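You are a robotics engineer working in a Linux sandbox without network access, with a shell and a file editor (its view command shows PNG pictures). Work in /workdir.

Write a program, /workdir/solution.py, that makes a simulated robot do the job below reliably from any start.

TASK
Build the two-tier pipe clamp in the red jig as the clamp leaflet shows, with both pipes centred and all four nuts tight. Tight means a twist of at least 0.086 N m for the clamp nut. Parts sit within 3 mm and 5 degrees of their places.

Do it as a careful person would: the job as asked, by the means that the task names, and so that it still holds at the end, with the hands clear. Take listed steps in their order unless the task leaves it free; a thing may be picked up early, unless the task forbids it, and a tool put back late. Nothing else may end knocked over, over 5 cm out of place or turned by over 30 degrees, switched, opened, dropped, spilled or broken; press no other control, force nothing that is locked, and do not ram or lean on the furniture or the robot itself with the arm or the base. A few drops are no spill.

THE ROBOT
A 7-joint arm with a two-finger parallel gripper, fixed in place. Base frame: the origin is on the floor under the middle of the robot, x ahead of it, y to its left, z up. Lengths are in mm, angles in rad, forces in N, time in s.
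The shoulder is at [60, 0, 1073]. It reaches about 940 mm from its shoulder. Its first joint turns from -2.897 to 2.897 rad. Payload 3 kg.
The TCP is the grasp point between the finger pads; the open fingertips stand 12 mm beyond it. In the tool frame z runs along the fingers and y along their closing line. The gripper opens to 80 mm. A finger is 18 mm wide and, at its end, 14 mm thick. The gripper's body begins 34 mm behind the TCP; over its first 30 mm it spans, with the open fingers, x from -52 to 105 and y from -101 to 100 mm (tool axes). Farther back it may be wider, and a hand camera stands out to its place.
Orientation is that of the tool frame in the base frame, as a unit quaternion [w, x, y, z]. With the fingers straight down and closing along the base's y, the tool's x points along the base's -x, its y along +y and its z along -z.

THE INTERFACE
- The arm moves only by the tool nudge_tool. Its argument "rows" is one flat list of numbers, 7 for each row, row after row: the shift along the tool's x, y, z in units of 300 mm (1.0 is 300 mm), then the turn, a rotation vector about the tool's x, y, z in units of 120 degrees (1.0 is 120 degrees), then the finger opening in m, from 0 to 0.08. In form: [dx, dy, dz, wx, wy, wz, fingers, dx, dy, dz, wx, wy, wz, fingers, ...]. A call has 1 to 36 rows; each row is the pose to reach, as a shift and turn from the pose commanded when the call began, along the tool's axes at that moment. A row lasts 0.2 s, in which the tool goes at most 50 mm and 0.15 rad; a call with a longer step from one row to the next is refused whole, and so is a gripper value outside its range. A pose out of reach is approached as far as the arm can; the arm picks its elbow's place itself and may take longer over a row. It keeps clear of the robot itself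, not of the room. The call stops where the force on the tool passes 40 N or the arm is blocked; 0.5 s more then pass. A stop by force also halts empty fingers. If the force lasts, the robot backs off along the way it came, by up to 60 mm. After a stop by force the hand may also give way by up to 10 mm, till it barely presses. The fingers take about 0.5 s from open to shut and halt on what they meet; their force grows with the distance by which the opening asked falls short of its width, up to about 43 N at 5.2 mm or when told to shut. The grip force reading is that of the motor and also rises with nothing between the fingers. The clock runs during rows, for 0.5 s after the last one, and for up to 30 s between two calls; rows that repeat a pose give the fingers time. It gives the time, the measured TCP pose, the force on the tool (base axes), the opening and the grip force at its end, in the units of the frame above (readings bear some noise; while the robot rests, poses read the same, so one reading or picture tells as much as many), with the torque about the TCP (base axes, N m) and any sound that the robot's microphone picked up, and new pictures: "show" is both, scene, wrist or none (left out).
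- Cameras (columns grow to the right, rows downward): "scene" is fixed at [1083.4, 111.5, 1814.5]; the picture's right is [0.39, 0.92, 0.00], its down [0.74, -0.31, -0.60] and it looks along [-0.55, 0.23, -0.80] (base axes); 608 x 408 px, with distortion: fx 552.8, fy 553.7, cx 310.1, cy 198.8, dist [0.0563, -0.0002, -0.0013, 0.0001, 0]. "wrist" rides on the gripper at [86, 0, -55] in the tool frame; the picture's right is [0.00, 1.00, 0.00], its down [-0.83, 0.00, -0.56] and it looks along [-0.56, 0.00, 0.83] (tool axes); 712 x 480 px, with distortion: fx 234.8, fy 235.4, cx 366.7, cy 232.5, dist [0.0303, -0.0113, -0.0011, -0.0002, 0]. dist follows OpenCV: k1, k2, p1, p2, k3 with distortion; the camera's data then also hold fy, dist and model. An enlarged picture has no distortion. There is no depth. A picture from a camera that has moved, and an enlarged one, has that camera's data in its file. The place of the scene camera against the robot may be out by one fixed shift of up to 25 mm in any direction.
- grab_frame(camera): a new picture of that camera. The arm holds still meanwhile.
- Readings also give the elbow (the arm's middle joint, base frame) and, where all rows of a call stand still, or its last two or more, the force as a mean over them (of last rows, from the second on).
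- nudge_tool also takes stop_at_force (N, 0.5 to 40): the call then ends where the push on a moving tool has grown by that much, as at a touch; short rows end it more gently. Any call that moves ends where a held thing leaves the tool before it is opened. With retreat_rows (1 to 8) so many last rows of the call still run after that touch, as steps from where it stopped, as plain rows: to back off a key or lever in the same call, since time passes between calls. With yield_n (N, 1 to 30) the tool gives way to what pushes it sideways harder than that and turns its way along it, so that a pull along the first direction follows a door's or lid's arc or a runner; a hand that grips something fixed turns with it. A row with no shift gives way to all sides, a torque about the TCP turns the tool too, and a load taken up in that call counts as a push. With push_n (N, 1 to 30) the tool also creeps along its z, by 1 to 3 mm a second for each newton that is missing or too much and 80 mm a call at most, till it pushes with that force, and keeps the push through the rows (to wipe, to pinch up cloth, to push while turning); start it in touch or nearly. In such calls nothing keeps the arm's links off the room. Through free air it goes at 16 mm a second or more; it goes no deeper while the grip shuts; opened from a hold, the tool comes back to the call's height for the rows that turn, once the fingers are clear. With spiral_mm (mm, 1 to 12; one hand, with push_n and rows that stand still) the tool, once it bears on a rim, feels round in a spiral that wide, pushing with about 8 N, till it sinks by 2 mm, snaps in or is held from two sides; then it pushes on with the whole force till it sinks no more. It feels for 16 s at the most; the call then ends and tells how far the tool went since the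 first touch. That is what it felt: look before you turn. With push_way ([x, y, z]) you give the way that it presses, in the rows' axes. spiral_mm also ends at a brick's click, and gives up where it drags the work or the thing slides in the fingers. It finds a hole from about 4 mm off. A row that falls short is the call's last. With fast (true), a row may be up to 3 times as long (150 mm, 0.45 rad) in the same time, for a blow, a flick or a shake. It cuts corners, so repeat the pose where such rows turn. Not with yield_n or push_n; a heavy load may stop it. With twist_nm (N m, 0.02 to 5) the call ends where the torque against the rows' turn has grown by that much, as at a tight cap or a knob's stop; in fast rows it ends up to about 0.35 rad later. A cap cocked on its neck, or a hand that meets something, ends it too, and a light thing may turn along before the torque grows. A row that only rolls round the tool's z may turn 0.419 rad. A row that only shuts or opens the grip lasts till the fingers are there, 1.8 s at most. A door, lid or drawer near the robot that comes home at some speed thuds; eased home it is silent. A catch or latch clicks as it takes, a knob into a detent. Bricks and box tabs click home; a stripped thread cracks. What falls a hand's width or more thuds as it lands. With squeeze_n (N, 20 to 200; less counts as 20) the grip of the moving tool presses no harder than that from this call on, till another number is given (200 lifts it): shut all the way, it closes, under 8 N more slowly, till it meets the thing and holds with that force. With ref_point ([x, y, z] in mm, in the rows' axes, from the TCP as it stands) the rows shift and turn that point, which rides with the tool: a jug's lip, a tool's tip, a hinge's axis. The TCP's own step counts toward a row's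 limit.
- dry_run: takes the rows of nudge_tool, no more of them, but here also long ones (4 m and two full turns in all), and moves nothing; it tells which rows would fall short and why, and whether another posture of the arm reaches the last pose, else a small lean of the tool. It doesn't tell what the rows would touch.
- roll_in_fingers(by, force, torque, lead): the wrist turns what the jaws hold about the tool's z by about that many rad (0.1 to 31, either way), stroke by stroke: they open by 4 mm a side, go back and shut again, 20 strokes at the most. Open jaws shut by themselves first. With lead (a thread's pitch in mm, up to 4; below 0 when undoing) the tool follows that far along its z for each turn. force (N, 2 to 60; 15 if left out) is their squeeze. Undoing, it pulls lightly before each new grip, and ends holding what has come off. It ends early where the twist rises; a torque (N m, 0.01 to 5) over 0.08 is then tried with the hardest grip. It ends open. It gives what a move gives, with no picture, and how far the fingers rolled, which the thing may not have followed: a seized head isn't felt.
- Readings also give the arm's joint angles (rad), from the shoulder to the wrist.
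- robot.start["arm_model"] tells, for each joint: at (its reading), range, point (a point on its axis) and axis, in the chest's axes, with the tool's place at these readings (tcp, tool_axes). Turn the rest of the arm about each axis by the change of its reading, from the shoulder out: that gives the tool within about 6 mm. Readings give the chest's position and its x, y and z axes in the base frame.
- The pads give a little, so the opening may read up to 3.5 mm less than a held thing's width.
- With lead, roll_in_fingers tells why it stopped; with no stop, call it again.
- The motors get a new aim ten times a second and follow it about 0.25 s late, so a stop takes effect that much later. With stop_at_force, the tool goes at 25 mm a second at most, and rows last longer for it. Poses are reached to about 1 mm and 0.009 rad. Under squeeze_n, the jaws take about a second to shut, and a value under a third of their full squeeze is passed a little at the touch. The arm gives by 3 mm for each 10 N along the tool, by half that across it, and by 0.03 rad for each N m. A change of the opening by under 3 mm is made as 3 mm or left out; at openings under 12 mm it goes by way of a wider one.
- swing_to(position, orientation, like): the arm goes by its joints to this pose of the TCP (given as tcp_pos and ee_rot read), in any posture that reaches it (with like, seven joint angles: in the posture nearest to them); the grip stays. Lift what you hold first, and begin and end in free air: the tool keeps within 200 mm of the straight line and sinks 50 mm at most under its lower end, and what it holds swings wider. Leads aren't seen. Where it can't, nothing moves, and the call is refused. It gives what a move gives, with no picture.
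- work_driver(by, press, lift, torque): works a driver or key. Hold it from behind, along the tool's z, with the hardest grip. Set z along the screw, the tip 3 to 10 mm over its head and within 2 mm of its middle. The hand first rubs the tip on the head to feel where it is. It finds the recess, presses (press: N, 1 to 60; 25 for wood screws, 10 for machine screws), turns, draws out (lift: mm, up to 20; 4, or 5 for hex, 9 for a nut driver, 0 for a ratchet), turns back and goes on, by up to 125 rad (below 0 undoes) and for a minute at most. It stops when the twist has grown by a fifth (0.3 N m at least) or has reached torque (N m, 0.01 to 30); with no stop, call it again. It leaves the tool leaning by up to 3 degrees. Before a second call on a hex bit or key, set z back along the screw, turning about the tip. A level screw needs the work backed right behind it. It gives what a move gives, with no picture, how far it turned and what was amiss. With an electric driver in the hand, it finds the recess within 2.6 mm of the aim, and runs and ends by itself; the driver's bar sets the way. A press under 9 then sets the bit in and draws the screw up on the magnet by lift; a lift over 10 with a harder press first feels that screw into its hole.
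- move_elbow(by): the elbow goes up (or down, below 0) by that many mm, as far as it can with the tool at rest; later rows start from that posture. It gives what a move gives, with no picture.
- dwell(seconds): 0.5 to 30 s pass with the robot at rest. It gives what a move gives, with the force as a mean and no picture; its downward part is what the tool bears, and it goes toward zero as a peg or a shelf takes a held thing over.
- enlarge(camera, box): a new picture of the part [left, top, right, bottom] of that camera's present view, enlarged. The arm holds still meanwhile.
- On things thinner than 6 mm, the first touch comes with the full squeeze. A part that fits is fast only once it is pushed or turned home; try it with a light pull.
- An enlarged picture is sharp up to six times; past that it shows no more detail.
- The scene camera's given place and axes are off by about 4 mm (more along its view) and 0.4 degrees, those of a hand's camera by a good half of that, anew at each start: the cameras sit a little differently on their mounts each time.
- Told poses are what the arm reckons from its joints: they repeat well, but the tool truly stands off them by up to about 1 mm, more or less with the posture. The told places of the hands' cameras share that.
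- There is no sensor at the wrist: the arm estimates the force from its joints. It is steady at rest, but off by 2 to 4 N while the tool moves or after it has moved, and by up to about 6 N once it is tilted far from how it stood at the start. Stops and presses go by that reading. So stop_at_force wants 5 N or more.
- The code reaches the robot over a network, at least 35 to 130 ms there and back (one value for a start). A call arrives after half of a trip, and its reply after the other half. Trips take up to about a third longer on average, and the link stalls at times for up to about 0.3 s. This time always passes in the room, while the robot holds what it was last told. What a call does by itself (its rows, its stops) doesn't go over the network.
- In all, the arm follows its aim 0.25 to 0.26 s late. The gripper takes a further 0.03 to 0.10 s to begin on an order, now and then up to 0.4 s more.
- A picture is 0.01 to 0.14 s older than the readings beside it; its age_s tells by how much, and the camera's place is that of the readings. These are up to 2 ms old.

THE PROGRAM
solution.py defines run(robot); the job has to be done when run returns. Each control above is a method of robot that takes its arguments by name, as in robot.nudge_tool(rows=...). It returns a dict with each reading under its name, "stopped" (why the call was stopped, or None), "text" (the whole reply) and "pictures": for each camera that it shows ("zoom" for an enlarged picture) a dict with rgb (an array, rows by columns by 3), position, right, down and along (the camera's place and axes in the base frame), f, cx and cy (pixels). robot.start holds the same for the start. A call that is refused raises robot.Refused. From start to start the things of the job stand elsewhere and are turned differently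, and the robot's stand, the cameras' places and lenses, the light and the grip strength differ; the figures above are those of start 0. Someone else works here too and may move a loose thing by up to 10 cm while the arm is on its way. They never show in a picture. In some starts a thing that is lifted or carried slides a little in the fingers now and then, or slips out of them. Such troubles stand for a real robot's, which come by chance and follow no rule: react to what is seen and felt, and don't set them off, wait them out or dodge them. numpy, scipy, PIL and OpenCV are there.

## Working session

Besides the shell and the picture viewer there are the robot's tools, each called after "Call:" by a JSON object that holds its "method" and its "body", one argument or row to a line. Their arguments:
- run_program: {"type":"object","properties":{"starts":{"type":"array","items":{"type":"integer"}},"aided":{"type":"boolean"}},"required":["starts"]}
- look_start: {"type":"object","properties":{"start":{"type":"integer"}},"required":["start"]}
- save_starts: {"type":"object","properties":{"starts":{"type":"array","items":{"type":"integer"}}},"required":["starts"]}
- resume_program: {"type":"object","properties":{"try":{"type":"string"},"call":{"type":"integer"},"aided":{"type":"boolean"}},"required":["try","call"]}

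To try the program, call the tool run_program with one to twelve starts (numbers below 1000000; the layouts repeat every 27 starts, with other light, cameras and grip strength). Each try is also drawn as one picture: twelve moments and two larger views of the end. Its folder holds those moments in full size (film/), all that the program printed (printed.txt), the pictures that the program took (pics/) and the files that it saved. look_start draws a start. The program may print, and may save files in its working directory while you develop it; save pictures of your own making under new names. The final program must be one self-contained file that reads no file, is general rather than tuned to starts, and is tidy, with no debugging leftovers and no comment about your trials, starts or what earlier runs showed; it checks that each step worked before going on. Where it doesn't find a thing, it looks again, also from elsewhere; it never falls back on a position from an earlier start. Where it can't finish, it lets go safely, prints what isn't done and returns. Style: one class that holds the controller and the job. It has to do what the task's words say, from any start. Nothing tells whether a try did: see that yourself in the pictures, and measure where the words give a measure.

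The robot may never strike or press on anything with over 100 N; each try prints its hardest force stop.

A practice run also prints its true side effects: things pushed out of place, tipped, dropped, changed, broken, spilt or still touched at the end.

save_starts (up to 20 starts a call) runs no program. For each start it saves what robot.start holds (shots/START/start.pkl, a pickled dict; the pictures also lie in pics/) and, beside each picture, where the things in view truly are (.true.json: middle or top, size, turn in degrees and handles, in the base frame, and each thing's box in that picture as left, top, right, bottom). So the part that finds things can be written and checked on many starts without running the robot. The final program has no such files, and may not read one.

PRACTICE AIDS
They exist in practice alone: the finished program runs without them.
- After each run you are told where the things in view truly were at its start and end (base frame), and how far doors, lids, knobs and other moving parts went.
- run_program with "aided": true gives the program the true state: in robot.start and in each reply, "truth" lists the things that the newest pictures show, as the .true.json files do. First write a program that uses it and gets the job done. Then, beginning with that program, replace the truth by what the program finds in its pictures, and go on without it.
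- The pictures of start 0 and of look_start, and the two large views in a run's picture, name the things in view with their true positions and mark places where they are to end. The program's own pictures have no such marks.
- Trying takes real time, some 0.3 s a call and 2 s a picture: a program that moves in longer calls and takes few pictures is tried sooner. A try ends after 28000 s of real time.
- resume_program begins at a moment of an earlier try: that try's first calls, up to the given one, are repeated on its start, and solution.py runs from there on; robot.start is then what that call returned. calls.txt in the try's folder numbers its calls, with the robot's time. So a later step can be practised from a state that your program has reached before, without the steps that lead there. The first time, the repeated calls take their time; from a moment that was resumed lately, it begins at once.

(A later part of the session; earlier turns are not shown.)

```bash
cd /workdir && cat src/f_job.py
```

```text
class ClampBuilder:
    """Drives the arm and does the job. A step that goes wrong raises RuntimeError and is tried anew."""

    def __init__(self, robot):
        self.robot = robot
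        self.read(robot.start)
        self.aim, self.opening = self.tool, WIDE_OPEN
        self.shoulder = np.add(robot.start["chest position"], robot.start["arm_model"]["point"][0])
        self.wide = make_view(robot.start["pictures"]["wrist"])
        self.mount, self.correction = inverse(self.tool) @ self.wide.told, np.eye(4)
        self.jig = self.board = self.clamp = self.clutter = self.held = None
        self.loose, self.supports, self.built = [], [], []
        self.spoilt_grasps, self.unreachable, self.doubts = [], [], []

    # ------------------------------------------------------------ moving

    def read(self, reply):
        w, *xyz = reply["ee_rot"]
        self.reply, self.tool = reply, pose(reply["tcp_pos"], Rotation.from_quat([*xyz, w]).as_matrix())
        return reply["stopped"]

    def bearing(self, point):
        return np.arctan2(*(point - self.shoulder)[1::-1])

    def wrist_turn(self, tool):
        """How far the last joint stands from its middle, roughly."""
        return wrap(yaw_of(tool[:3, :3] @ DOWN) - self.bearing(tool[:3, 3]) - np.pi / 4)

    def wrist_pose(self, position, wrist_turn, lean=(0, 0, 0)):
        return hand_pose(position, wrist_turn + self.bearing(position) + np.pi / 4, lean)

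    def strain(self, tool):
        """A cost that grows toward the limits of the arm, where it is OUT_OF_REACH."""
        x, y, z = local(tool, self.shoulder)
        stretch = np.hypot(z + WRIST_BACK, np.hypot(x, y) - WRIST_SIDE)
        wrist_out = norm((apply(tool, -WRIST_BACK * Z) - self.shoulder)[:2])
        spare = np.array([(718 - stretch) / 25, (2.7 - abs(self.wrist_turn(tool))) / 0.4, (wrist_out - 235) / 55])
        refusals = sum(np.exp(-norm(np.divide(apart(tool, other), (20, 0.12))) ** 2) for other in self.unreachable)
        return np.sum(2 * np.maximum(1 - spare, 0) + 100 * np.maximum(0.2 - spare, 0)) + OUT_OF_REACH * refusals

    def effort(self, tool):
        return self.strain(tool) + 0.3 * abs(self.wrist_turn(tool) - self.wrist_turn(self.aim))

    def between(self, a, b, step=45.0):
        """Poses along the straight way from a to b, with the wrist turning the way its range allows."""
        ends = [(tool[:3, 3], self.wrist_turn(tool), turn_vector(swing(Z, -tool[:3, 2]))) for tool in (a, b)]
        for rows in count(int(apart(a, b)[0] / step) + 1):
            path = [self.wrist_pose(*(p + (q - p) * row / rows for p, q in zip(*ends))) for row in range(rows + 1)]
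            if all(apart(*pair)[1] < 0.147 for pair in zip(path, path[1:])):
                return path[1:]

    def path_through(self, stops, step=45.0):
        legs = [(a, b) for a, b in zip((self.aim, *stops), stops) if not np.allclose(a, b)]
        return [tool for leg in legs for tool in self.between(*leg, step)] or [self.aim]

    def rows(self, path):
        """The poses as rows for the robot; a turn is counted on past a half turn."""
        rows, turned = [], np.zeros(3)
        for step in inverse(self.aim) @ np.array(path):
            short = turn_vector(step[:3, :3])
            ways = np.array([short, short - 2 * np.pi * unit(short)])
            turned = ways[norm(ways - turned).argmin()]
            rows += np.r_[step[:3, 3] / 300, turned / np.radians(120), self.opening / 1000].tolist()
        return rows

    def can_follow(self, *stops):
        path = self.path_through(stops)
        return "fall short" not in self.robot.dry_run(rows=self.rows(path[::-1 - len(path) // 36][::-1]))["text"]

    def send(self, path, **options):
        """Runs along the poses; tells why it stopped early, if it did."""
        for first in range(0, len(path), 20):
            stretch = path[first:first + 20]
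            stopped = self.read(self.robot.nudge_tool(rows=self.rows(stretch), **options))
            if not stopped and "push_n" not in options and apart(self.tool, stretch[-1])[0] > 2:
                self.read(self.robot.dwell(seconds=0.8))
            if stopped or "push_n" in options or np.any(apart(self.tool, stretch[-1]) > np.array((5, 0.05))):
                self.aim = self.tool
                return stopped or "the arm fell short"
            self.aim = stretch[-1]
        return None

    def move(self, *stops):
        stopped = self.send(self.path_through(stops))
        if stopped:
            raise RuntimeError(stopped)

    def move_exactly(self, target):
        self.move(target)
        for _ in range(3):
            if np.all(apart(self.tool, target) < np.array((0.4, 0.006))):
                break
            self.move(target @ inverse(self.tool) @ self.aim)

    def feel_way(self, target, force=8.0):
        """Moves gently till the target or a touch; tells by how much the hand stayed short."""
        self.send(self.between(self.aim, target, 5.0), stop_at_force=force)
        return max(local(self.tool, target[:3, 3])[2], 0.0)

    def set_fingers(self, opening, **options):
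        self.opening = opening
        self.send([self.aim], **options)

    def arm_points(self, tool, *openings):
        """Points on the hand, with the fingers at these openings, and under the end of the forearm."""
        back = apply(tool, -WRIST_BACK * Z)
        axis = unit(np.cross(tool[:3, 2], self.shoulder - back))
        wrist = back + WRIST_SIDE * np.cross(axis, tool[:3, 2])
        bulges = [0, 70 * axis, -70 * axis, 70 * unit(self.shoulder - wrist)]
        return np.vstack([apply(tool, hand_shape(round(opening)).points) for opening in openings]
                         + [wrist + bulge + WRIST_UNDERSIDE for bulge in bulges])

    def outline(self, tool):
        """Points on the arm and on what it holds."""
        if self.held is None:
            return self.arm_points(tool, self.opening)
        load = apply(tool @ self.held.frame, self.held.shape.edges[:, :3])
        return np.vstack([self.arm_points(tool, self.held.width), load])

    def raised(self, tool):
        """The pose, lifted till the hand and its load pass over everything on the board, and kept within reach."""
        top = max(corners(thing.shape, thing.frame)[:, 2].max() for thing in self.things())
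        tool = shifted(tool, Z * max(top + 18 - self.outline(tool)[:, 2].min(), 0))
        inward = turn(Z * self.bearing(tool[:3, 3])) @ -X
        return min((shifted(tool, inward * back) for back in range(0, 60, 5)), key=lambda at: self.strain(at) > EASY)

    def routes(self, target):
        """Ways up and across to above the target; those on which the hand turns with the most room come first."""
        if self.board is None:
            return [[]]
        up, over = self.raised(self.aim), self.raised(target)
        middle = np.r_[self.board.frame[:2, 3], max(up[2, 3], over[2, 3])]
        routes = [[up, over]] + [[up, *(self.raised(self.carried(end, place)) for end in (up, over)), over]
                                 for place in (up[:3, 3], over[:3, 3], middle)]

        def risk(route):
            path = [tool for leg in zip(route, route[1:]) for tool in self.between(*leg)[::2]]
            return max(self.intrusion(self.outline(tool)) + self.strain(tool) for tool in path) // 5

        return sorted(routes, key=risk)

    def travel(self, target, *onward):
        """Goes to the target if the arm can get there, and from there to the onward poses; tells whether it did."""
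        route = next((route for route in self.routes(target) if self.can_follow(*route, target, *onward)), None)
        if route is None:
            self.unreachable.append(onward[0] if onward else target)
        elif self.intrusion(self.outline(target)) == 0:
            self.move(*route, target)
        else:
            self.move(*route)
            if self.feel_way(target, 10.0) > 4:
                raise RuntimeError("the hand met something beside the board")
        return route is not None

    def retreat(self):
        """Lifts the hand, toward one side if the arm cannot go straight up."""
        ways = [self.raised(shifted(self.aim, (x, y, 0))) for x, y in product((0, 50, -50), repeat=2)]
        self.send(self.path_through([next(filter(self.can_follow, ways), ways[0])], 20))

    def carried(self, tool, position):
        """The same pose of the wrist at another place."""
        return pose(position, turn(Z * (self.bearing(position) - self.bearing(tool[:3, 3]))) @ tool[:3, :3])

    # ------------------------------------------------------------ keeping clear

    def assembly(self):
        return [self.jig] + [thing_at(step.shape, self.clamp @ step.frame) for step in self.built]

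    def things(self):
        return [self.board] + self.assembly() + self.loose + self.supports

    def ground(self, point):
        """The height of the board or the bench under a point."""
        on_board = np.all(np.abs(local(self.board.frame, point)[:2]) < BOARD.half[:2])
        return self.board.frame[2, 3] + BOARD.half[2] * (1 if on_board else -1)

    def intrusion(self, points):
        """How deep the points reach into the space that unknown things may fill."""
        if self.clutter is None:
            return 0.0
        within = local(self.board.frame, points)
        cells = np.clip((within[:, :2] + MAP_HALF) / CELL, 0, np.array(self.clutter.shape[::-1]) - 1).astype(int)
        heights = self.clutter[cells[:, 1], cells[:, 0]]
        return np.max((heights + 5 - within[:, 2] - BOARD.half[2]) * (heights > 0), initial=0.0)

    def crowding(self, points, things):
        """A cost that grows as the points near things, and steeply where they reach into one."""
        near = np.append(gaps(points, things), min(points[:, 2].min() - self.board.frame[2, 3] + BOARD.half[2], 8))
        intrusion = self.intrusion(points)
        return (np.sum(3 / np.maximum(near, 0.5) - 3 / 8 + 10 * np.maximum(0.5 - near, 0))
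                + intrusion * (0.2 + intrusion / 150))

    # ------------------------------------------------------------ looking

    def look(self, points, screens=()):
        """An enlarged picture of the hand camera that takes in the points."""
        self.wide.camera, size = self.tool @ self.mount @ self.correction, self.wide.size
        pixels = np.clip(project(self.wide, points), 0, size)
        low, high = pixels.min(axis=0), pixels.max(axis=0)
        span = size * np.clip(max((high - low) / size), 1 / 6, 1)
        corner = np.clip((low + high - span) / 2, 0, size - span)
        reply = self.robot.enlarge(camera="wrist", box=np.r_[corner, corner + span].astype(int).tolist())
        view = make_view(reply["pictures"]["zoom"], self.correction)
        view.screens = [*hand_screens(self.tool, self.reply["finger_gap"]), *screens]
        return view

    def look_at(self, shape, frame, margin=8.0, screens=()):
        return self.look(corners(shape, frame, margin), screens)

    def view_from_above(self, point, distance=300.0, headings=np.arange(12) * np.pi / 6):
        """Brings the camera as squarely over a point as the arm and the surroundings allow."""
        outward, options = turn(Z * self.bearing(point)) @ X, []
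        for heading, lean, slant in product(headings, np.arange(-1, 5) * 0.2, (0, 0.15, 0.3, -0.15, -0.3)):
            rotation = hand_pose(point, heading, np.cross(outward, Z) * lean)[:3, :3]
            sight, rotation = unit(rotation[:, 2] + slant * outward), rotation @ turn(Y * 0.22)
            tool = pose(point - distance * sight - rotation @ self.mount[:3, 3], rotation)
            if -0.32 < sight @ rotation[:, 0] < -0.12 and self.strain(tool) < EASY:
                cost = 10 * np.arccos(-sight[2]) + self.effort(tool) + 0.1 * self.intrusion(self.outline(tool))
                options.append((cost, tool))
        if not any(self.travel(tool) for _, tool in sorted(options, key=itemgetter(0))[:12]):
            raise RuntimeError("no view of that place is within reach")

    def calibrate_camera(self):
        """Learns how the camera sits on the hand from where it sees the fingers."""
        self.set_fingers(WIDE_OPEN)
        for _ in range(4):
            view = self.look(apply(self.tool, CORNERS * (14, 62, 16)))
            view.screens = []
            guesses = [self.tool @ pose(shift) for shift in product((0, -4, 4), (0, -3, 3), (0, -4, 4, -8, 8))]
            seen, match = best_fit(view, finger_marks(), guesses, slack=(5, 5, 5, 0.002, 0.002, 0.002))
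            if match > 0.6:
                self.correction = inverse(view.told) @ self.tool @ inverse(seen) @ view.camera
                return
            self.move(self.wrist_pose(self.aim[:3, 3] + 10 * Z, wrap(self.wrist_turn(self.aim) + 0.8, 4.0)))
        raise RuntimeError("the hand camera does not show the fingers")

    def find_jig(self):
        """Follows up red patches in both cameras, from one place of the hand after another."""
        home = self.aim
        for swung in (0, 0.6, -0.6, 1.2, -1.2):
            self.move(self.carried(home, self.shoulder + turn(Z * swung) @ (home[:3, 3] - self.shoulder)))
            for camera, correction in (("scene", np.eye(4)), ("wrist", self.correction)):
                view = make_view(self.robot.grab_frame(camera=camera)["pictures"][camera], correction)
                for patch in red_patches(view)[:2]:
                    with suppress(RuntimeError):
                        if norm((patch[:3, 3] - self.shoulder)[:2]) < 850 and self.confirm_jig(patch, home[2, 3]):
                            return
        raise RuntimeError("the red jig is not to be seen")

    def confirm_jig(self, patch, least_height):
        across = yaw_of(patch) + np.array((1, -1)) * np.pi / 2
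        self.view_from_above(patch[:3, 3], max(least_height + 90 - patch[2, 3], 380), across)
        whole = make_view(self.robot.grab_frame(camera="wrist")["pictures"]["wrist"], self.correction)
        for rough in red_patches(whole)[:2]:
            view = self.look_at(JIG, rough, 25)
            guesses = [shifted(rough, (rough[:3, 3] - view.camera[:3, 3]) * share) for share in np.arange(-3, 4) * 0.04]
            frame, match = best_fit(view, JIG, guesses, slack=LEVEL, reaches=(6, 4, 3, 2, 1.2, 0.7, 0.5))
            board, board_match = board_around(whole, frame)
            if match > FAIR_FIT and board_match > 0.35:
                self.jig, self.board = thing_at(JIG, frame), thing_at(BOARD, board)
                if local(board, self.shoulder)[1] > 0:
                    self.board.frame = board @ pose(rotation=turn(Z * np.pi))
                return True
        return False

    def missing(self, shape, match=0.0):
        """How many more parts of a kind are needed than have been seen with this likeness."""
        needed = sum(step.shape is shape for step in STEPS[len(self.built):])
        return needed - sum(thing.shape is shape and thing.match > match for thing in self.loose)

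    def rivals(self, shape, frame):
        """The known things that take up the room which a part in this pose would need."""
< truncated lines 273-532 >
...20 * quarter_turns_left + drop + self.effort(tool)
                    if cost > best.cost:
                        continue
                    footprint = hull(shape, tool @ grip) * (1, 1, 0) + Z * (spot[2] + 4)
                    on_board = np.all(np.abs(local(self.board.frame, footprint)[:, :2]) < BOARD.half[:2] - 8)
                    if on_board and gaps(footprint, things[1:]).min() > 5.5:
                        cost += self.crowding(self.arm_points(tool, self.held.width + RELEASE), things)
                        best = min(best, Record(cost=cost, tool=tool), key=attrgetter("cost"))
            if best.cost < spot_cost + 5:
                break
        return best.tool

    # ------------------------------------------------------------ handling

    def choose(self, step):
        """The part that suits the step best."""
        def cost(part):
            wrong_way = part.shape.sided and part.frame[2, 2] * step.frame[2, 2] < 0.5
            return wrong_way * (10 - 3 * part.frame[2, 2] * step.frame[2, 2]) + apart(part.frame, self.clamp)[0] / 300

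        if self.missing(step.shape) > 0:
            self.search(step.shape)
        parts = [part for part in self.loose if part.shape is step.shape]
        if not parts:
            raise RuntimeError(f"no {step.shape.name} is to be found")
        return min(parts, key=cost)

    def check_place(self, part):
        """Measures a loose part anew, since it may have been moved."""
        self.forget(part)
        view = self.look_at(part.shape, part.frame, 16, self.assembly() + self.loose)
        frame, match = self.locate(view, part.shape, part.frame)
        if match < (POOR_FIT if part.shape.long and apart(frame, part.frame)[0] < 4 else FAIR_FIT):
            self.doubt(part)
            raise RuntimeError(f"the {part.shape.name} was no longer where it had been seen")
        part.frame, part.match = frame, match
        self.loose.append(part)

    def approach(self, part, step):
        """Looks at a part from close by till the hand is ready over it; gives the grasp."""
        looks = 0
        for _ in range(12):
            grasp = self.plan_grasp(part, step)
            ready, onward = grasp.tool @ pose(Z * -STAND_OFF), (grasp.tool, self.raised(grasp.tool))
            if looks and np.all(apart(self.aim, ready) < np.array((16, 0.25))) and self.can_follow(*onward):
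                return grasp
            self.move(self.raised(self.aim))
            self.opening = grasp.opening
            self.spoilt_grasps.append(grasp.tool)
            if self.travel(ready, *onward):
                looks += 1
                if looks > 3:
                    return grasp
                self.check_place(part)
            self.spoilt_grasps.pop()
        raise RuntimeError(f"the arm cannot reach the {part.shape.name}")

    def take(self, part, step):
        """Grips a part, checks its width between the fingers and lifts it."""
        grasp = self.approach(part, step)
        self.opening = grasp.opening
        self.spoilt_grasps.append(grasp.tool)
        self.move_exactly(grasp.tool @ pose(Z * -min(part.shape.half[2] + 10, 22)))
        if self.feel_way(grasp.tool @ inverse(self.tool) @ self.aim) > 2.5:
            self.move(grasp.tool @ pose(Z * -STAND_OFF))
            raise RuntimeError(f"the hand met something on its way to the {part.shape.name}")
        self.set_fingers(0.0)
        if not -4 < self.reply["finger_gap"] - grasp.width < 2 + 20 * norm(np.cross(grasp.tool[:3, 1], grasp.across)):
            self.set_fingers(grasp.opening)
            raise RuntimeError(f"the fingers missed the {part.shape.name}")
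        self.spoilt_grasps.pop()
        self.forget(part)
        grasp.tool = self.tool
        self.held = Record(shape=part.shape, frame=held_pose(grasp, part.frame), width=grasp.width, taken_at=self.tool)
        self.move(shifted(self.aim, 12 * Z), self.raised(shifted(self.aim, 12 * Z)))

    def let_go(self):
        """Opens the fingers just clear of the held part; tells where it was."""
        frame = self.tool @ self.held.frame
        self.set_fingers(min(self.held.width + RELEASE, WIDE_OPEN))
        self.held = None
        return frame

    def set_down(self, step):
        """Lays the held part on a free spot, from where it can be taken in a better way."""
        for _ in range(10):
            target = self.plan_setting_down(step)
            if self.travel(shifted(target, 12 * Z), target, self.raised(target)):
                break
        else:
            raise RuntimeError(f"the arm reaches no place to lay the {step.shape.name} down")
        self.feel_way(target, 6.0)
        frame = levelled(upright(step.shape, self.let_go()))
        over_ground = underside(step.shape, frame) - self.ground(frame[:3, 3])
        drop = gaps(hull(step.shape, frame), self.things(), over_ground).min()
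        self.loose.append(thing_at(step.shape, shifted(frame, -drop * Z)))

    def hover(self, step):
        """Holds the part right over its place, measuring both; gives the plan, or None if the grip will not do."""
        top, measured = STUD_PLATE.half[2] if self.built else JIG.half[2] - IN_JIG[2, 3], False
        for _ in range(6):
            plan = self.plan_fitting(step, self.held.frame, self.held.width)
            if plan is None:
                return None
            seated = self.clamp @ plan.place @ inverse(self.held.frame)
            target = shifted(seated, Z * (top + 20 - underside(step.shape, step.frame)))
            if measured and np.all(apart(self.tool, target) < np.array((5, 0.06))):
                return plan
            measured = self.travel(target, seated, target)
            if measured and not self.measure_load():
                return None
            if measured and not self.measure_clamp() and not self.find_clamp():
                self.set_down(step)
                self.find_clamp()
                raise RuntimeError("the jig was no longer where it had been seen")
        return None

    def lower(self, step, plan):
        """Lowers the held part to where it is let go, feeling for the way in if it lands on a rim."""
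        shape, entry = step.shape, entry_height(step)
        seated = self.clamp @ plan.place @ inverse(self.held.frame)
        self.move_exactly(shifted(seated, Z * (entry + 4)))
        target = shifted(seated, Z * (entry - 2 if shape is NUT else plan.fall))
        short = self.feel_way(target @ inverse(self.tool) @ self.aim, 6.0 if shape is NUT else 8.0)
        caught = short > (1.5 if shape is STUD_PLATE else 2.5) and not self.is_empty()
        if caught and not shape.round and shape is not NUT:
            if self.tool[2, 3] - seated[2, 3] > entry - 3 or shape is STUD_PLATE:
                self.send([self.aim] * 2, push_n=8, spiral_mm=3, push_way=(-self.aim[2, :3]).tolist())
            if shape is not STUD_PLATE:
                self.feel_way(shifted(self.aim, Z * min(target[2, 3] - self.tool[2, 3], 0)), 12.0)
        highest = entry + 1.5 if shape is NUT else entry - 5 if goes_on_studs(shape) else 3.5
        if self.is_empty() or self.tool[2, 3] - seated[2, 3] > highest:
            raise RuntimeError(f"the {shape.name} did not go in")

    def seating(self, step):
        """Looks how a part sits: its offset along the clamp, or None if it is not in its place.
        If it is seen close to its place, it then counts as a loose part again."""
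        shape = step.shape
        self.move(self.raised(shifted(self.aim, 30 * Z)))
        for again in (False, True):
            if shape.round:
                across = yaw_of(self.clamp) + np.array((1, -1)) * np.pi / 2
                self.view_from_above(apply(self.clamp, step.frame[:3, 3]), 220 if again else 180, across + 0.4 * again)
            elif again:
                self.view_from_above(self.clamp[:3, 3], 200, yaw_of(self.aim[:3, :3] @ DOWN) + np.arange(1.5, 5, 0.5))
            if not self.measure_clamp(thing_at(shape, self.clamp @ step.frame)):
                continue
            seat = self.clamp @ step.frame
            view = self.look_at(shape, seat, 12 + 16 * X * shape.round, self.assembly())
            guesses = [shifted(seat, Z * rise) for rise in range(5, 30, 5)]
            slides = [seat @ pose(X * x) for x in range(-24, 25, 3) if shape.round or abs(x) < 15]
            frame, match = best_fit(view, shape, slides, slack=STANDING) if shape.round else fit(view, shape, seat)
            if match < FAIR_FIT:
                frame, match = refit(view, shape, frame, guesses + slides)
            frame = upright(shape, frame)
            offset, slack = local(seat, frame[:3, 3]), (26 if shape.round else 2.5, 2.5, 2.5)
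            if match > POOR_FIT and np.all(np.abs(offset) < slack) and apart(frame, seat)[1] < 0.06:
                return offset[0]
            if again and match > FAIR_FIT and not self.explained(shape, frame):
                self.loose.append(thing_at(shape, frame))
        return None

    def plan_slide(self, hold, offset):
        """Where the hand takes a pipe and where it lets go, to undo as much of an offset as there is room for."""
        along = self.clamp[:3, 0]
        hand, things = self.arm_points(hold, self.opening, self.opening - RELEASE), self.assembly()
        low, high = (side * next((x for x in range(30) if gaps(hand + side * (x + 1) * along, things).min() < 0.5), 30)
                     for side in (-1, 1))
        stroke = np.clip(offset, low - high - 1, high - low + 1)
        start = np.clip(np.clip(0, low + stroke, high + stroke), low, high)
        return shifted(hold, start * along), -stroke * along

    def release(self, step):
        """Lets the part go and tells whether it sits in its place; a pipe is slid along its grooves till centred."""
        hold = self.tool
        self.let_go()
        opening = self.opening
        for tolerance in (0.8, 1.0, 1.2, 1.5, 2.0):
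            offset = self.seating(step)
            if offset is None or not step.shape.round or abs(offset) < tolerance:
                return offset is not None
            grip, stroke = self.plan_slide(hold, offset)
            if not self.travel(shifted(grip, 25 * Z), grip) or self.feel_way(grip) > 2.5:
                break
            self.set_fingers(0.0)
            self.move_exactly(shifted(self.tool, stroke))
            self.set_fingers(opening)
        return False

    def roll(self, angle, torque):
        """Turns the nut in strokes; tells why it stopped early, if it did."""
        stopped = self.read(self.robot.roll_in_fingers(by=angle, lead=np.sign(angle) * THREAD_PITCH, torque=torque))
        self.aim, self.opening = self.tool, self.reply["finger_gap"]
        return stopped

    def screw_down(self, step):
        """Runs the nut down till it is seen on its plate and twice withstands the full torque, or all that the
        fingers can give. A nut that does not get there is taken off again."""
        seat, down, tightenings, jams = apply(self.clamp, step.frame[:3, 3]), False, 0, 0
        for _ in range(9):
            stopped = self.roll(5 * np.pi, NUT_TORQUE)
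            tight = "torque" in stopped if stopped else down
            nut = self.tool @ self.held.frame
            view = self.look_at(NUT, nut, 10)
            guesses = [shifted(nut, Z * rise) for rise in (0, -2, 2, 4)]
            seen, match = best_fit(view, NUT, guesses, slack=(0.3, 0.3, 10, 0.01, 0.01, 0.3), reaches=fit_reaches(NUT))
            height = (seen if match > POOR_FIT else nut)[2, 3]
            down = height < seat[2] + 3
            tightenings, jams = (tightenings + down, jams + (not down)) if tight else (0, 0)
            if match < POOR_FIT or tightenings == 2:
                self.set_fingers(0.0)
                if self.reply["finger_gap"] < 14:
                    self.let_go()
                    raise RuntimeError("the nut has fallen off its stud")
                self.set_fingers(self.held.width + RELEASE)
            if tightenings == 2:
                self.held = None
                return
            if jams == 3:
                break
            self.move(shifted(self.aim, Z * (max(height, seat[2]) + 10.3 - self.tool[2, 3])))
        for _ in range(3):
            self.roll(-5 * np.pi, 2 * NUT_TORQUE)
            if self.opening < 20:
                self.opening = 0.0
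                break
        raise RuntimeError("the nut did not run down its stud")

    # ------------------------------------------------------------ the job

    def try_step(self, step):
        """Takes a part, fits it and checks it, going on from whatever the hand holds."""
        if self.held is not None and self.is_empty():
            over_its_place = norm((self.let_go() - self.clamp @ step.frame)[:2, 3]) < 10
            if over_its_place and not step.shape.round and step.shape is not NUT and self.seating(step) is not None:
                return
        if self.held is None:
            self.take(self.choose(step), step)
            self.measure_load()
        plan = self.hover(step)
        if plan is None:
            self.set_down(step)
            raise RuntimeError(f"the {step.shape.name} could not be fitted as it was held")
        self.lower(step, plan)
        if step.shape is NUT:
            self.screw_down(step)
            return
        if not self.release(step):
            raise RuntimeError(f"the {step.shape.name} does not sit in its place")

    def do_step(self, step):
        self.spoilt_grasps = []
        for tries_left in reversed(range(12)):
            try:
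                self.try_step(step)
                self.built.append(step)
                return
            except (RuntimeError, self.robot.Refused) as trouble:
                if not tries_left:
                    raise
                print(f"Going for the {step.shape.name} again: {str(trouble).split(';')[0]}.")
            self.retreat()

    def withdraw(self):
        """Lays down what is still held and takes the hand clear."""
        if self.held is not None:
            self.set_down(STEPS[len(self.built)])
        if self.board is not None:
            self.move(self.raised(self.aim), self.raised(shifted(self.raised(self.aim), 80 * Z)))

    def build(self):
        try:
            self.calibrate_camera()
            self.find_jig()
            self.place_clamp(self.jig.frame @ IN_JIG)
            self.survey()
            for step in STEPS:
                self.do_step(step)
            print("The clamp is built and its four nuts are tight.")
        except (RuntimeError, self.robot.Refused) as trouble:
            print(f"Stopped: {trouble}. Not fitted: {', '.join(step.shape.name for step in STEPS[len(self.built):])}.")
        try:
            self.withdraw()
        except (RuntimeError, self.robot.Refused) as trouble:
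            print(f"The hand is not clear: {trouble}.")


def run(robot):
    ClampBuilder(robot).build()
```

```bash
cd /workdir && sed -n 270,535p src/f_job.py
```

```text
    def rivals(self, shape, frame):
        """The known things that take up the room which a part in this pose would need."""
        core = apply(frame, shape.edges[:, :3] * ((0.8, 0.8, 1) if shape is STUD_PLATE else (0.8, 0.6, 0.5)))
        return [thing for thing in self.loose + self.assembly()[2:]
                if np.mean(box_distance(local(thing.frame, core), 0, thing.shape.half) < 0) > 0.25]

    def explained(self, shape, frame, match=GOOD_FIT):
        return any(thing.match >= match for thing in self.rivals(shape, frame))

    def locate(self, view, shape, guess):
        """Fits a loose part. Nuts and pipes tell their distance poorly, so a pose on the ground is preferred."""
        frame, match = settle(view, shape, guess)
        if shape.round:
            lying = [at_height(view, levelled(lie), self.ground(lie[:3, 3]) + shape.half[2]) for lie in (guess, frame)]
            rest = best_fit(view, shape, [snap(view, shape, lie) for lie in lying], slack=STANDING)
            return rest if rest[1] > 0.75 * match else (frame, match)
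        drop = min((underside(shape, frame) - self.ground(corner) for corner in corners(shape, frame)), key=abs)
        if shape is NUT and abs(drop) < 6.5:
            frame = at_height(view, frame, frame[2, 3] - drop)
        return frame, match

    def discover(self, view, shape, lie=np.eye(3), rise=0.0):
        """Adds the parts of one kind that a picture shows, each confirmed in a closer picture."""
        bench = self.board.frame[2, 3] - BOARD.half[2]
        for guess in outline_matches(view, shape, bench + 7 + rise, lie):
            if self.explained(shape, guess) or not looks_like(view, shape, guess):
                continue
            frame, match = settle(view, shape, guess)
            frame = at_height(view, frame, guess[2, 3])
            if match < (POOR_FIT if shape is NUT else 0.2) or self.explained(shape, frame):
                continue
            close = self.look_at(shape, frame, 14, self.assembly())
            frame, match = self.locate(close, shape, frame)
            whole = in_picture(close, project(close, apply(frame, shape.edges[:, :3]))).mean() > 0.9
            rests = bench - 8 < underside(shape, frame) < self.ground(frame[:3, 3]) + 14 + 1.2 * rise
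            needed = (FAIR_FIT + 0.08 * sum(norm(doubt - frame[:3, 3]) < 15 for doubt in self.doubts)
                      + self.intrusion(np.array([[*frame[:2, 3], bench]])) / 150)
            if match > needed and whole and rests and looks_like(close, shape, frame):
                if exposure(close, shape, frame) > 0.55 and not self.explained(shape, frame, match):
                    self.forget(*self.rivals(shape, frame))
                    self.loose.append(thing_at(shape, frame, match))

    def forget(self, *parts):
        self.loose = [thing for thing in self.loose if all(thing is not part for part in parts)]

    def doubt(self, part):
        """Forgets a part, and asks for better evidence before believing in one there again."""
        self.forget(part)
        self.doubts.append(part.frame[:3, 3])

    def picture_of_area(self, point):
        along = yaw_of(self.board.frame) + np.array((1, -1)) * np.pi / 2
        self.view_from_above(point, headings=along)
        return self.look(point + CORNERS * (165, 122, 0) @ self.board.frame[:3, :3].T, self.assembly())

    def tour(self, points):
        """A picture of the area round each of the points that the camera can be brought over."""
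        for point in points:
            with suppress(RuntimeError):
                yield point, self.picture_of_area(point)

    def areas(self, columns=(-290, 0, 290), rows=(115, -105)):
        return [apply(self.board.frame, (x, y, 0)) for turn_back, y in enumerate(rows)
                for x in columns[::-1 if turn_back % 2 else 1]]

    def survey(self):
        """Finds the parts, what they rest on, and what else stands around the board."""
        views = []
        for _, view in self.tour(self.areas()):
            views.append(view)
            for shape in KINDS:
                if self.missing(shape, 0.6) > 0 or shape is NUT:
                    self.discover(view, shape)
            for lie in (LEANING, ON_SIDE) * (self.missing(NUT, 0.5) > 0):
                self.discover(view, NUT, lie)
        for thing in sorted(self.loose, key=lambda thing: thing.match):
            if self.missing(thing.shape) < 0 and thing.match < GOOD_FIT:
                self.forget(thing)
        for thing in self.loose:
            around = thing.frame[:3, 3] + CORNERS * (70, 70, 0) @ self.board.frame[:3, :3].T
            if not np.any([in_picture(view, project(view, around)) for view in views], axis=0).all():
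                views += [view for _, view in self.tour([thing.frame[:3, 3]])]
        self.clutter = clutter_heights(views, self.board.frame, self.loose)
        self.note_supports()

    def note_supports(self):
        for thing in self.loose:
            base = pose((*thing.frame[:2, 3], self.ground(thing.frame[:3, 3])), turn(Z * yaw_of(thing.frame)))
            self.supports += [thing_at(block_shape("support", half), base @ pose(X * x))
                              for x, half in SUPPORTS.get(thing.shape.name, ())]

    def search(self, shape):
        """Looks for the missing parts of a kind: first under the hand, then everywhere, however they may lie."""
        self.move(self.raised(self.aim))
        self.set_fingers(WIDE_OPEN)
        lies = (np.eye(3), LEANING, ON_SIDE) if shape is NUT else (np.eye(3),) if shape.long else (np.eye(3), ON_SIDE)
        near = np.r_[self.aim[:2, 3], self.board.frame[2, 3]]
        places = [near] + sorted(self.areas(), key=lambda point: norm(point - near))
        places += [self.jig.frame[:3, 3]] + self.areas((-400, -140, 140, 400), (-150, 0, 170))
        for point, view in self.tour(places):
            on_clamp = norm((point - self.jig.frame[:3, 3])[:2]) < 100
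            for rise, lie in product((0, 20, 40, 60, 80, 105) if on_clamp else (0,), lies):
                self.discover(view, shape, lie, rise)
                if self.missing(shape) <= 0:
                    return

    def measure_clamp(self, *screens):
        """Measures the jig anew, or the stud plate once it is in; tells whether it is still where it was."""
        shape, frame = (STUD_PLATE, self.clamp) if self.built else (JIG, self.jig.frame)
        screens = [*screens, *self.load(), *(thing for thing in self.assembly() if thing.shape is not shape)]
        top = apply(frame, CORNERS * (60, 32, 14) + Z * 38) if self.built else corners(JIG, frame, 4)
        view = self.look(top, screens)
        guesses = [shifted(frame, (x, y, 0)) for x, y in product((-4, 0, 4), repeat=2)]
        found, match = refit(view, shape, frame, guesses, slack=STANDING)
        if match > POOR_FIT:
            self.place_clamp(found if self.built else found @ IN_JIG)
            step = self.jig.frame[2, 3] - JIG.half[2] - BOARD.half[2] - self.board.frame[2, 3]
            self.board.frame = shifted(self.board.frame, Z * np.clip(step, -1, 1) / 5)
        return match > POOR_FIT

    def place_clamp(self, frame):
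        self.clamp = levelled(frame)
        self.jig.frame = self.clamp @ inverse(IN_JIG)

    def load(self):
        return [] if self.held is None else [thing_at(self.held.shape, self.tool @ self.held.frame)]

    def find_clamp(self):
        """Finds the jig again, with what is built in it, after it has been moved."""
        before, ground = self.clamp, underside(JIG, self.jig.frame)
        for _, view in self.tour(apply(self.jig.frame, 80 * np.array([0 * X, Y, -Y, X, -X]))):
            view.screens = view.screens[:2] + self.load()
            guesses = [guess @ IN_JIG for guess in outline_matches(view, JIG, ground, most=3)]
            if self.built:
                guesses += outline_matches(view, STUD_TIPS, underside(STUD_PLATE, before), most=3)
            for guess in [before] + guesses:
                turned = wrap(yaw_of(guess) - yaw_of(before), np.pi)
                self.place_clamp(pose(guess[:3, 3], turn(Z * turned) @ before[:3, :3]))
                if self.measure_clamp():
                    return True
            self.place_clamp(before)
        return False

    def measure_load(self):
        """Measures how the held part sits in the fingers. A pipe is seen too much from its end to tell a slide."""
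        held = self.held
        view = self.look_at(held.shape, self.tool @ held.frame, 10)
        view.camera, view.screens = inverse(self.tool) @ view.camera, hand_screens(np.eye(4), held.width)
        step = 2 if held.shape is NUT else 4
        slips = product((0, -step, step, -2 * step, 2 * step), (0, step, 2 * step), (0, -0.2, 0.2))
        guesses = [pose((x, 0, z), turn(Y * pitch)) @ held.frame for x, z, pitch in slips]
        frame, match = refit(view, held.shape, held.frame, guesses, slack=GRIPPED, reaches=fit_reaches(held.shape))
        if held.shape.round:
            frame = frame @ pose(X * local(frame, held.frame[:3, 3])[0])
        if match > POOR_FIT:
            held.frame = upright(held.shape, frame, -Z)
        else:
            self.read(self.robot.dwell(seconds=2))
        if self.is_empty():
            raise RuntimeError(f"the {held.shape.name} has left the fingers")
        return match > POOR_FIT

    def is_empty(self):
        return self.reply["finger_gap"] < 3

    # ------------------------------------------------------------ planning

    def plan_fitting(self, step, grip, width, margin=0.7):
        """The best way to put a part that is held like this in its place: its pose there, and how far above that
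        it is let go. None if there is no way."""
        shape, options = step.shape, []
        grip = upright(shape, grip, -Z)
        if shape is NUT and (abs(grip[0, 3]) > 1.6 or -grip[2, 2] < np.cos(0.08) or not 8.5 < grip[2, 3] < 12
                             or width != 17):
            return None
        longest_fall = np.clip(entry_height(step) - 7, 0, 60) if goes_on_studs(shape) else 0
        for yaw in np.arange(0, 6.28, shape.period):
            place = step.frame @ pose(rotation=turn(Z * yaw))
            tool = self.clamp @ place @ inverse(grip)
            if self.strain(tool) > OUT_OF_REACH or tool[2, 2] > -0.8:
                continue
            if shape is NUT:
                options.append(Record(place=place, fall=0, cost=abs(self.wrist_turn(tool) - 1.2)))
                continue
            hand = self.arm_points(tool, width, width + RELEASE)
            things, fall = [self.board] + self.assembly(), None
            for lift in np.linspace(longest_fall, 0, int(longest_fall / 2) + 1):
                if gaps(hand + Z * lift, things, margin + 1).min() < margin:
                    break
                fall = lift
            if fall is not None:
                faces_out = tool[:3, 0] @ (tool[:3, 3] - self.clamp[:3, 3]) > 25
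                options.append(Record(place=place, fall=fall, cost=fall / 15 + self.effort(tool) + 0.5 * faces_out))
        return min(options, key=attrgetter("cost"), default=None)

    def handling(self, shape, grasp):
        """The cost of a grasp, leaving the surroundings aside."""
        spoilt = sum(np.all(apart(grasp.tool, tool) < np.array((8, 0.15))) for tool in self.spoilt_grasps)
        turned = apart(grasp.tool, self.aim)[1] > 0.18
        return awkwardness(shape, grasp) + self.effort(grasp.tool) + 0.7 * turned + 8 * spoilt

    def plan_grasp(self, part, step):
        """The best grasp; one that lets the part go straight to its place is much preferred."""
        things = [thing for thing in self.things()
                  if thing.shape.long or apart(thing.frame, part.frame)[0] < 200]
        fittings, best, tried = {}, Record(cost=np.inf), []

        def cost(grasp):
            hand, way = self.arm_points(grasp.tool, grasp.opening), grasp.tool[:3, 2]
            swept = np.vstack([hand, hand - 12 * way, hand - STAND_OFF * way, hand + 30 * Z])
            return self.handling(part.shape, grasp) + self.crowding(swept, things)

        def better(grasp):
            grasp.cost = grasp.own_cost = cost(grasp)
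            if grasp.cost < best.cost:
                grip = held_pose(grasp, part.frame)
                key = grasp.width, *np.round(grip[:3, 2:], 2).ravel()
                if key not in fittings:
                    fittings[key] = self.plan_fitting(step, grip, grasp.width, margin=3)
                grasp.cost += (16 if part.shape.long else 8) * (fittings[key] is None)
            return min(best, grasp, key=attrgetter("cost"))

        options = grasps(part.shape, part.frame, step.frame[2, :3] if part.shape.sided else Z)
        options = [(self.handling(part.shape, option), option) for option in options]
        for least, grasp in sorted(options, key=itemgetter(0)):
            if least < best.cost:
                best, tried = better(grasp), tried + [grasp]
        if best.own_cost > 2 * EASY:
            kinds = {grasp.tool[:3, 1].tobytes(): grasp for grasp in sorted(tried, key=lambda option: -option.own_cost)}
            for grasp in sorted(kinds.values(), key=attrgetter("own_cost"))[:8]:
                change = optimize.fmin(lambda change, start=grasp: cost(varied(start, change)), np.zeros(5), maxfun=250,
                                       initial_simplex=2 * np.eye(6, 5), disp=False)
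                best = better(varied(grasp, change))
        if best.cost > IMPOSSIBLE:
            self.doubt(part)
            raise RuntimeError(f"the hand cannot get at the {part.shape.name}")
        return best

    def free_spots(self, shape):
        """The roomiest spots on the board, each with a cost."""
        spots = apply(self.board.frame, level_grid((-266, -126), (267, 127), 14, BOARD.half[2]).reshape(-1, 3))
        room = np.min([thing.shape.distance(local(thing.frame, spots + 4 * Z)) for thing in self.things()[1:]], axis=0)
        costs = (0.2 * np.maximum(shape.half.max() + 25 - room, 0) + norm(spots - self.aim[:3, 3]) / 300
                 + 0.1 * np.maximum(190 - norm(spots - self.jig.frame[:3, 3]), 0)
                 + 0.05 * np.maximum(np.abs(norm((spots - self.shoulder)[:, :2]) - 550) - 170, 0))
        return sorted(zip(costs, spots), key=itemgetter(0))[:120]

    def plan_setting_down(self, step):
        """The pose of the hand that lays the held part on a free spot, as nearly the right way up as it can.
        For want of room the part goes back to where it was taken."""
        shape, grip, things = self.held.shape, self.held.frame, self.things()
        best = Record(cost=IMPOSSIBLE, tool=self.held.taken_at)
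        for spot_cost, spot in self.free_spots(shape):
            for yaw in np.arange(12) * np.pi / 6 + yaw_of(self.board.frame):
                flat = turn(Z * yaw) @ step.frame[:3, :3]
                righting = turn_vector(swing(flat @ grip[2, :3], -Z))
                for tilt in np.unique(np.maximum(norm(righting) - np.arange(8) * 0.13, 0)):
                    tool = pose(spot, turn(unit(righting) * tilt) @ flat) @ inverse(grip)
                    tool = shifted(tool, Z * (spot[2] + 1 - self.outline(tool)[:, 2].min()))
                    quarter_turns_left = int(tilt > 0.8) + int(tilt > 1.9)
                    drop = underside(shape, tool @ grip) - spot[2]
                    cost = spot_cost + 10 * tilt + 20 * quarter_turns_left + drop + self.effort(tool)
                    if cost > best.cost:
                        continue
                    footprint = hull(shape, tool @ grip) * (1, 1, 0) + Z * (spot[2] + 4)
```

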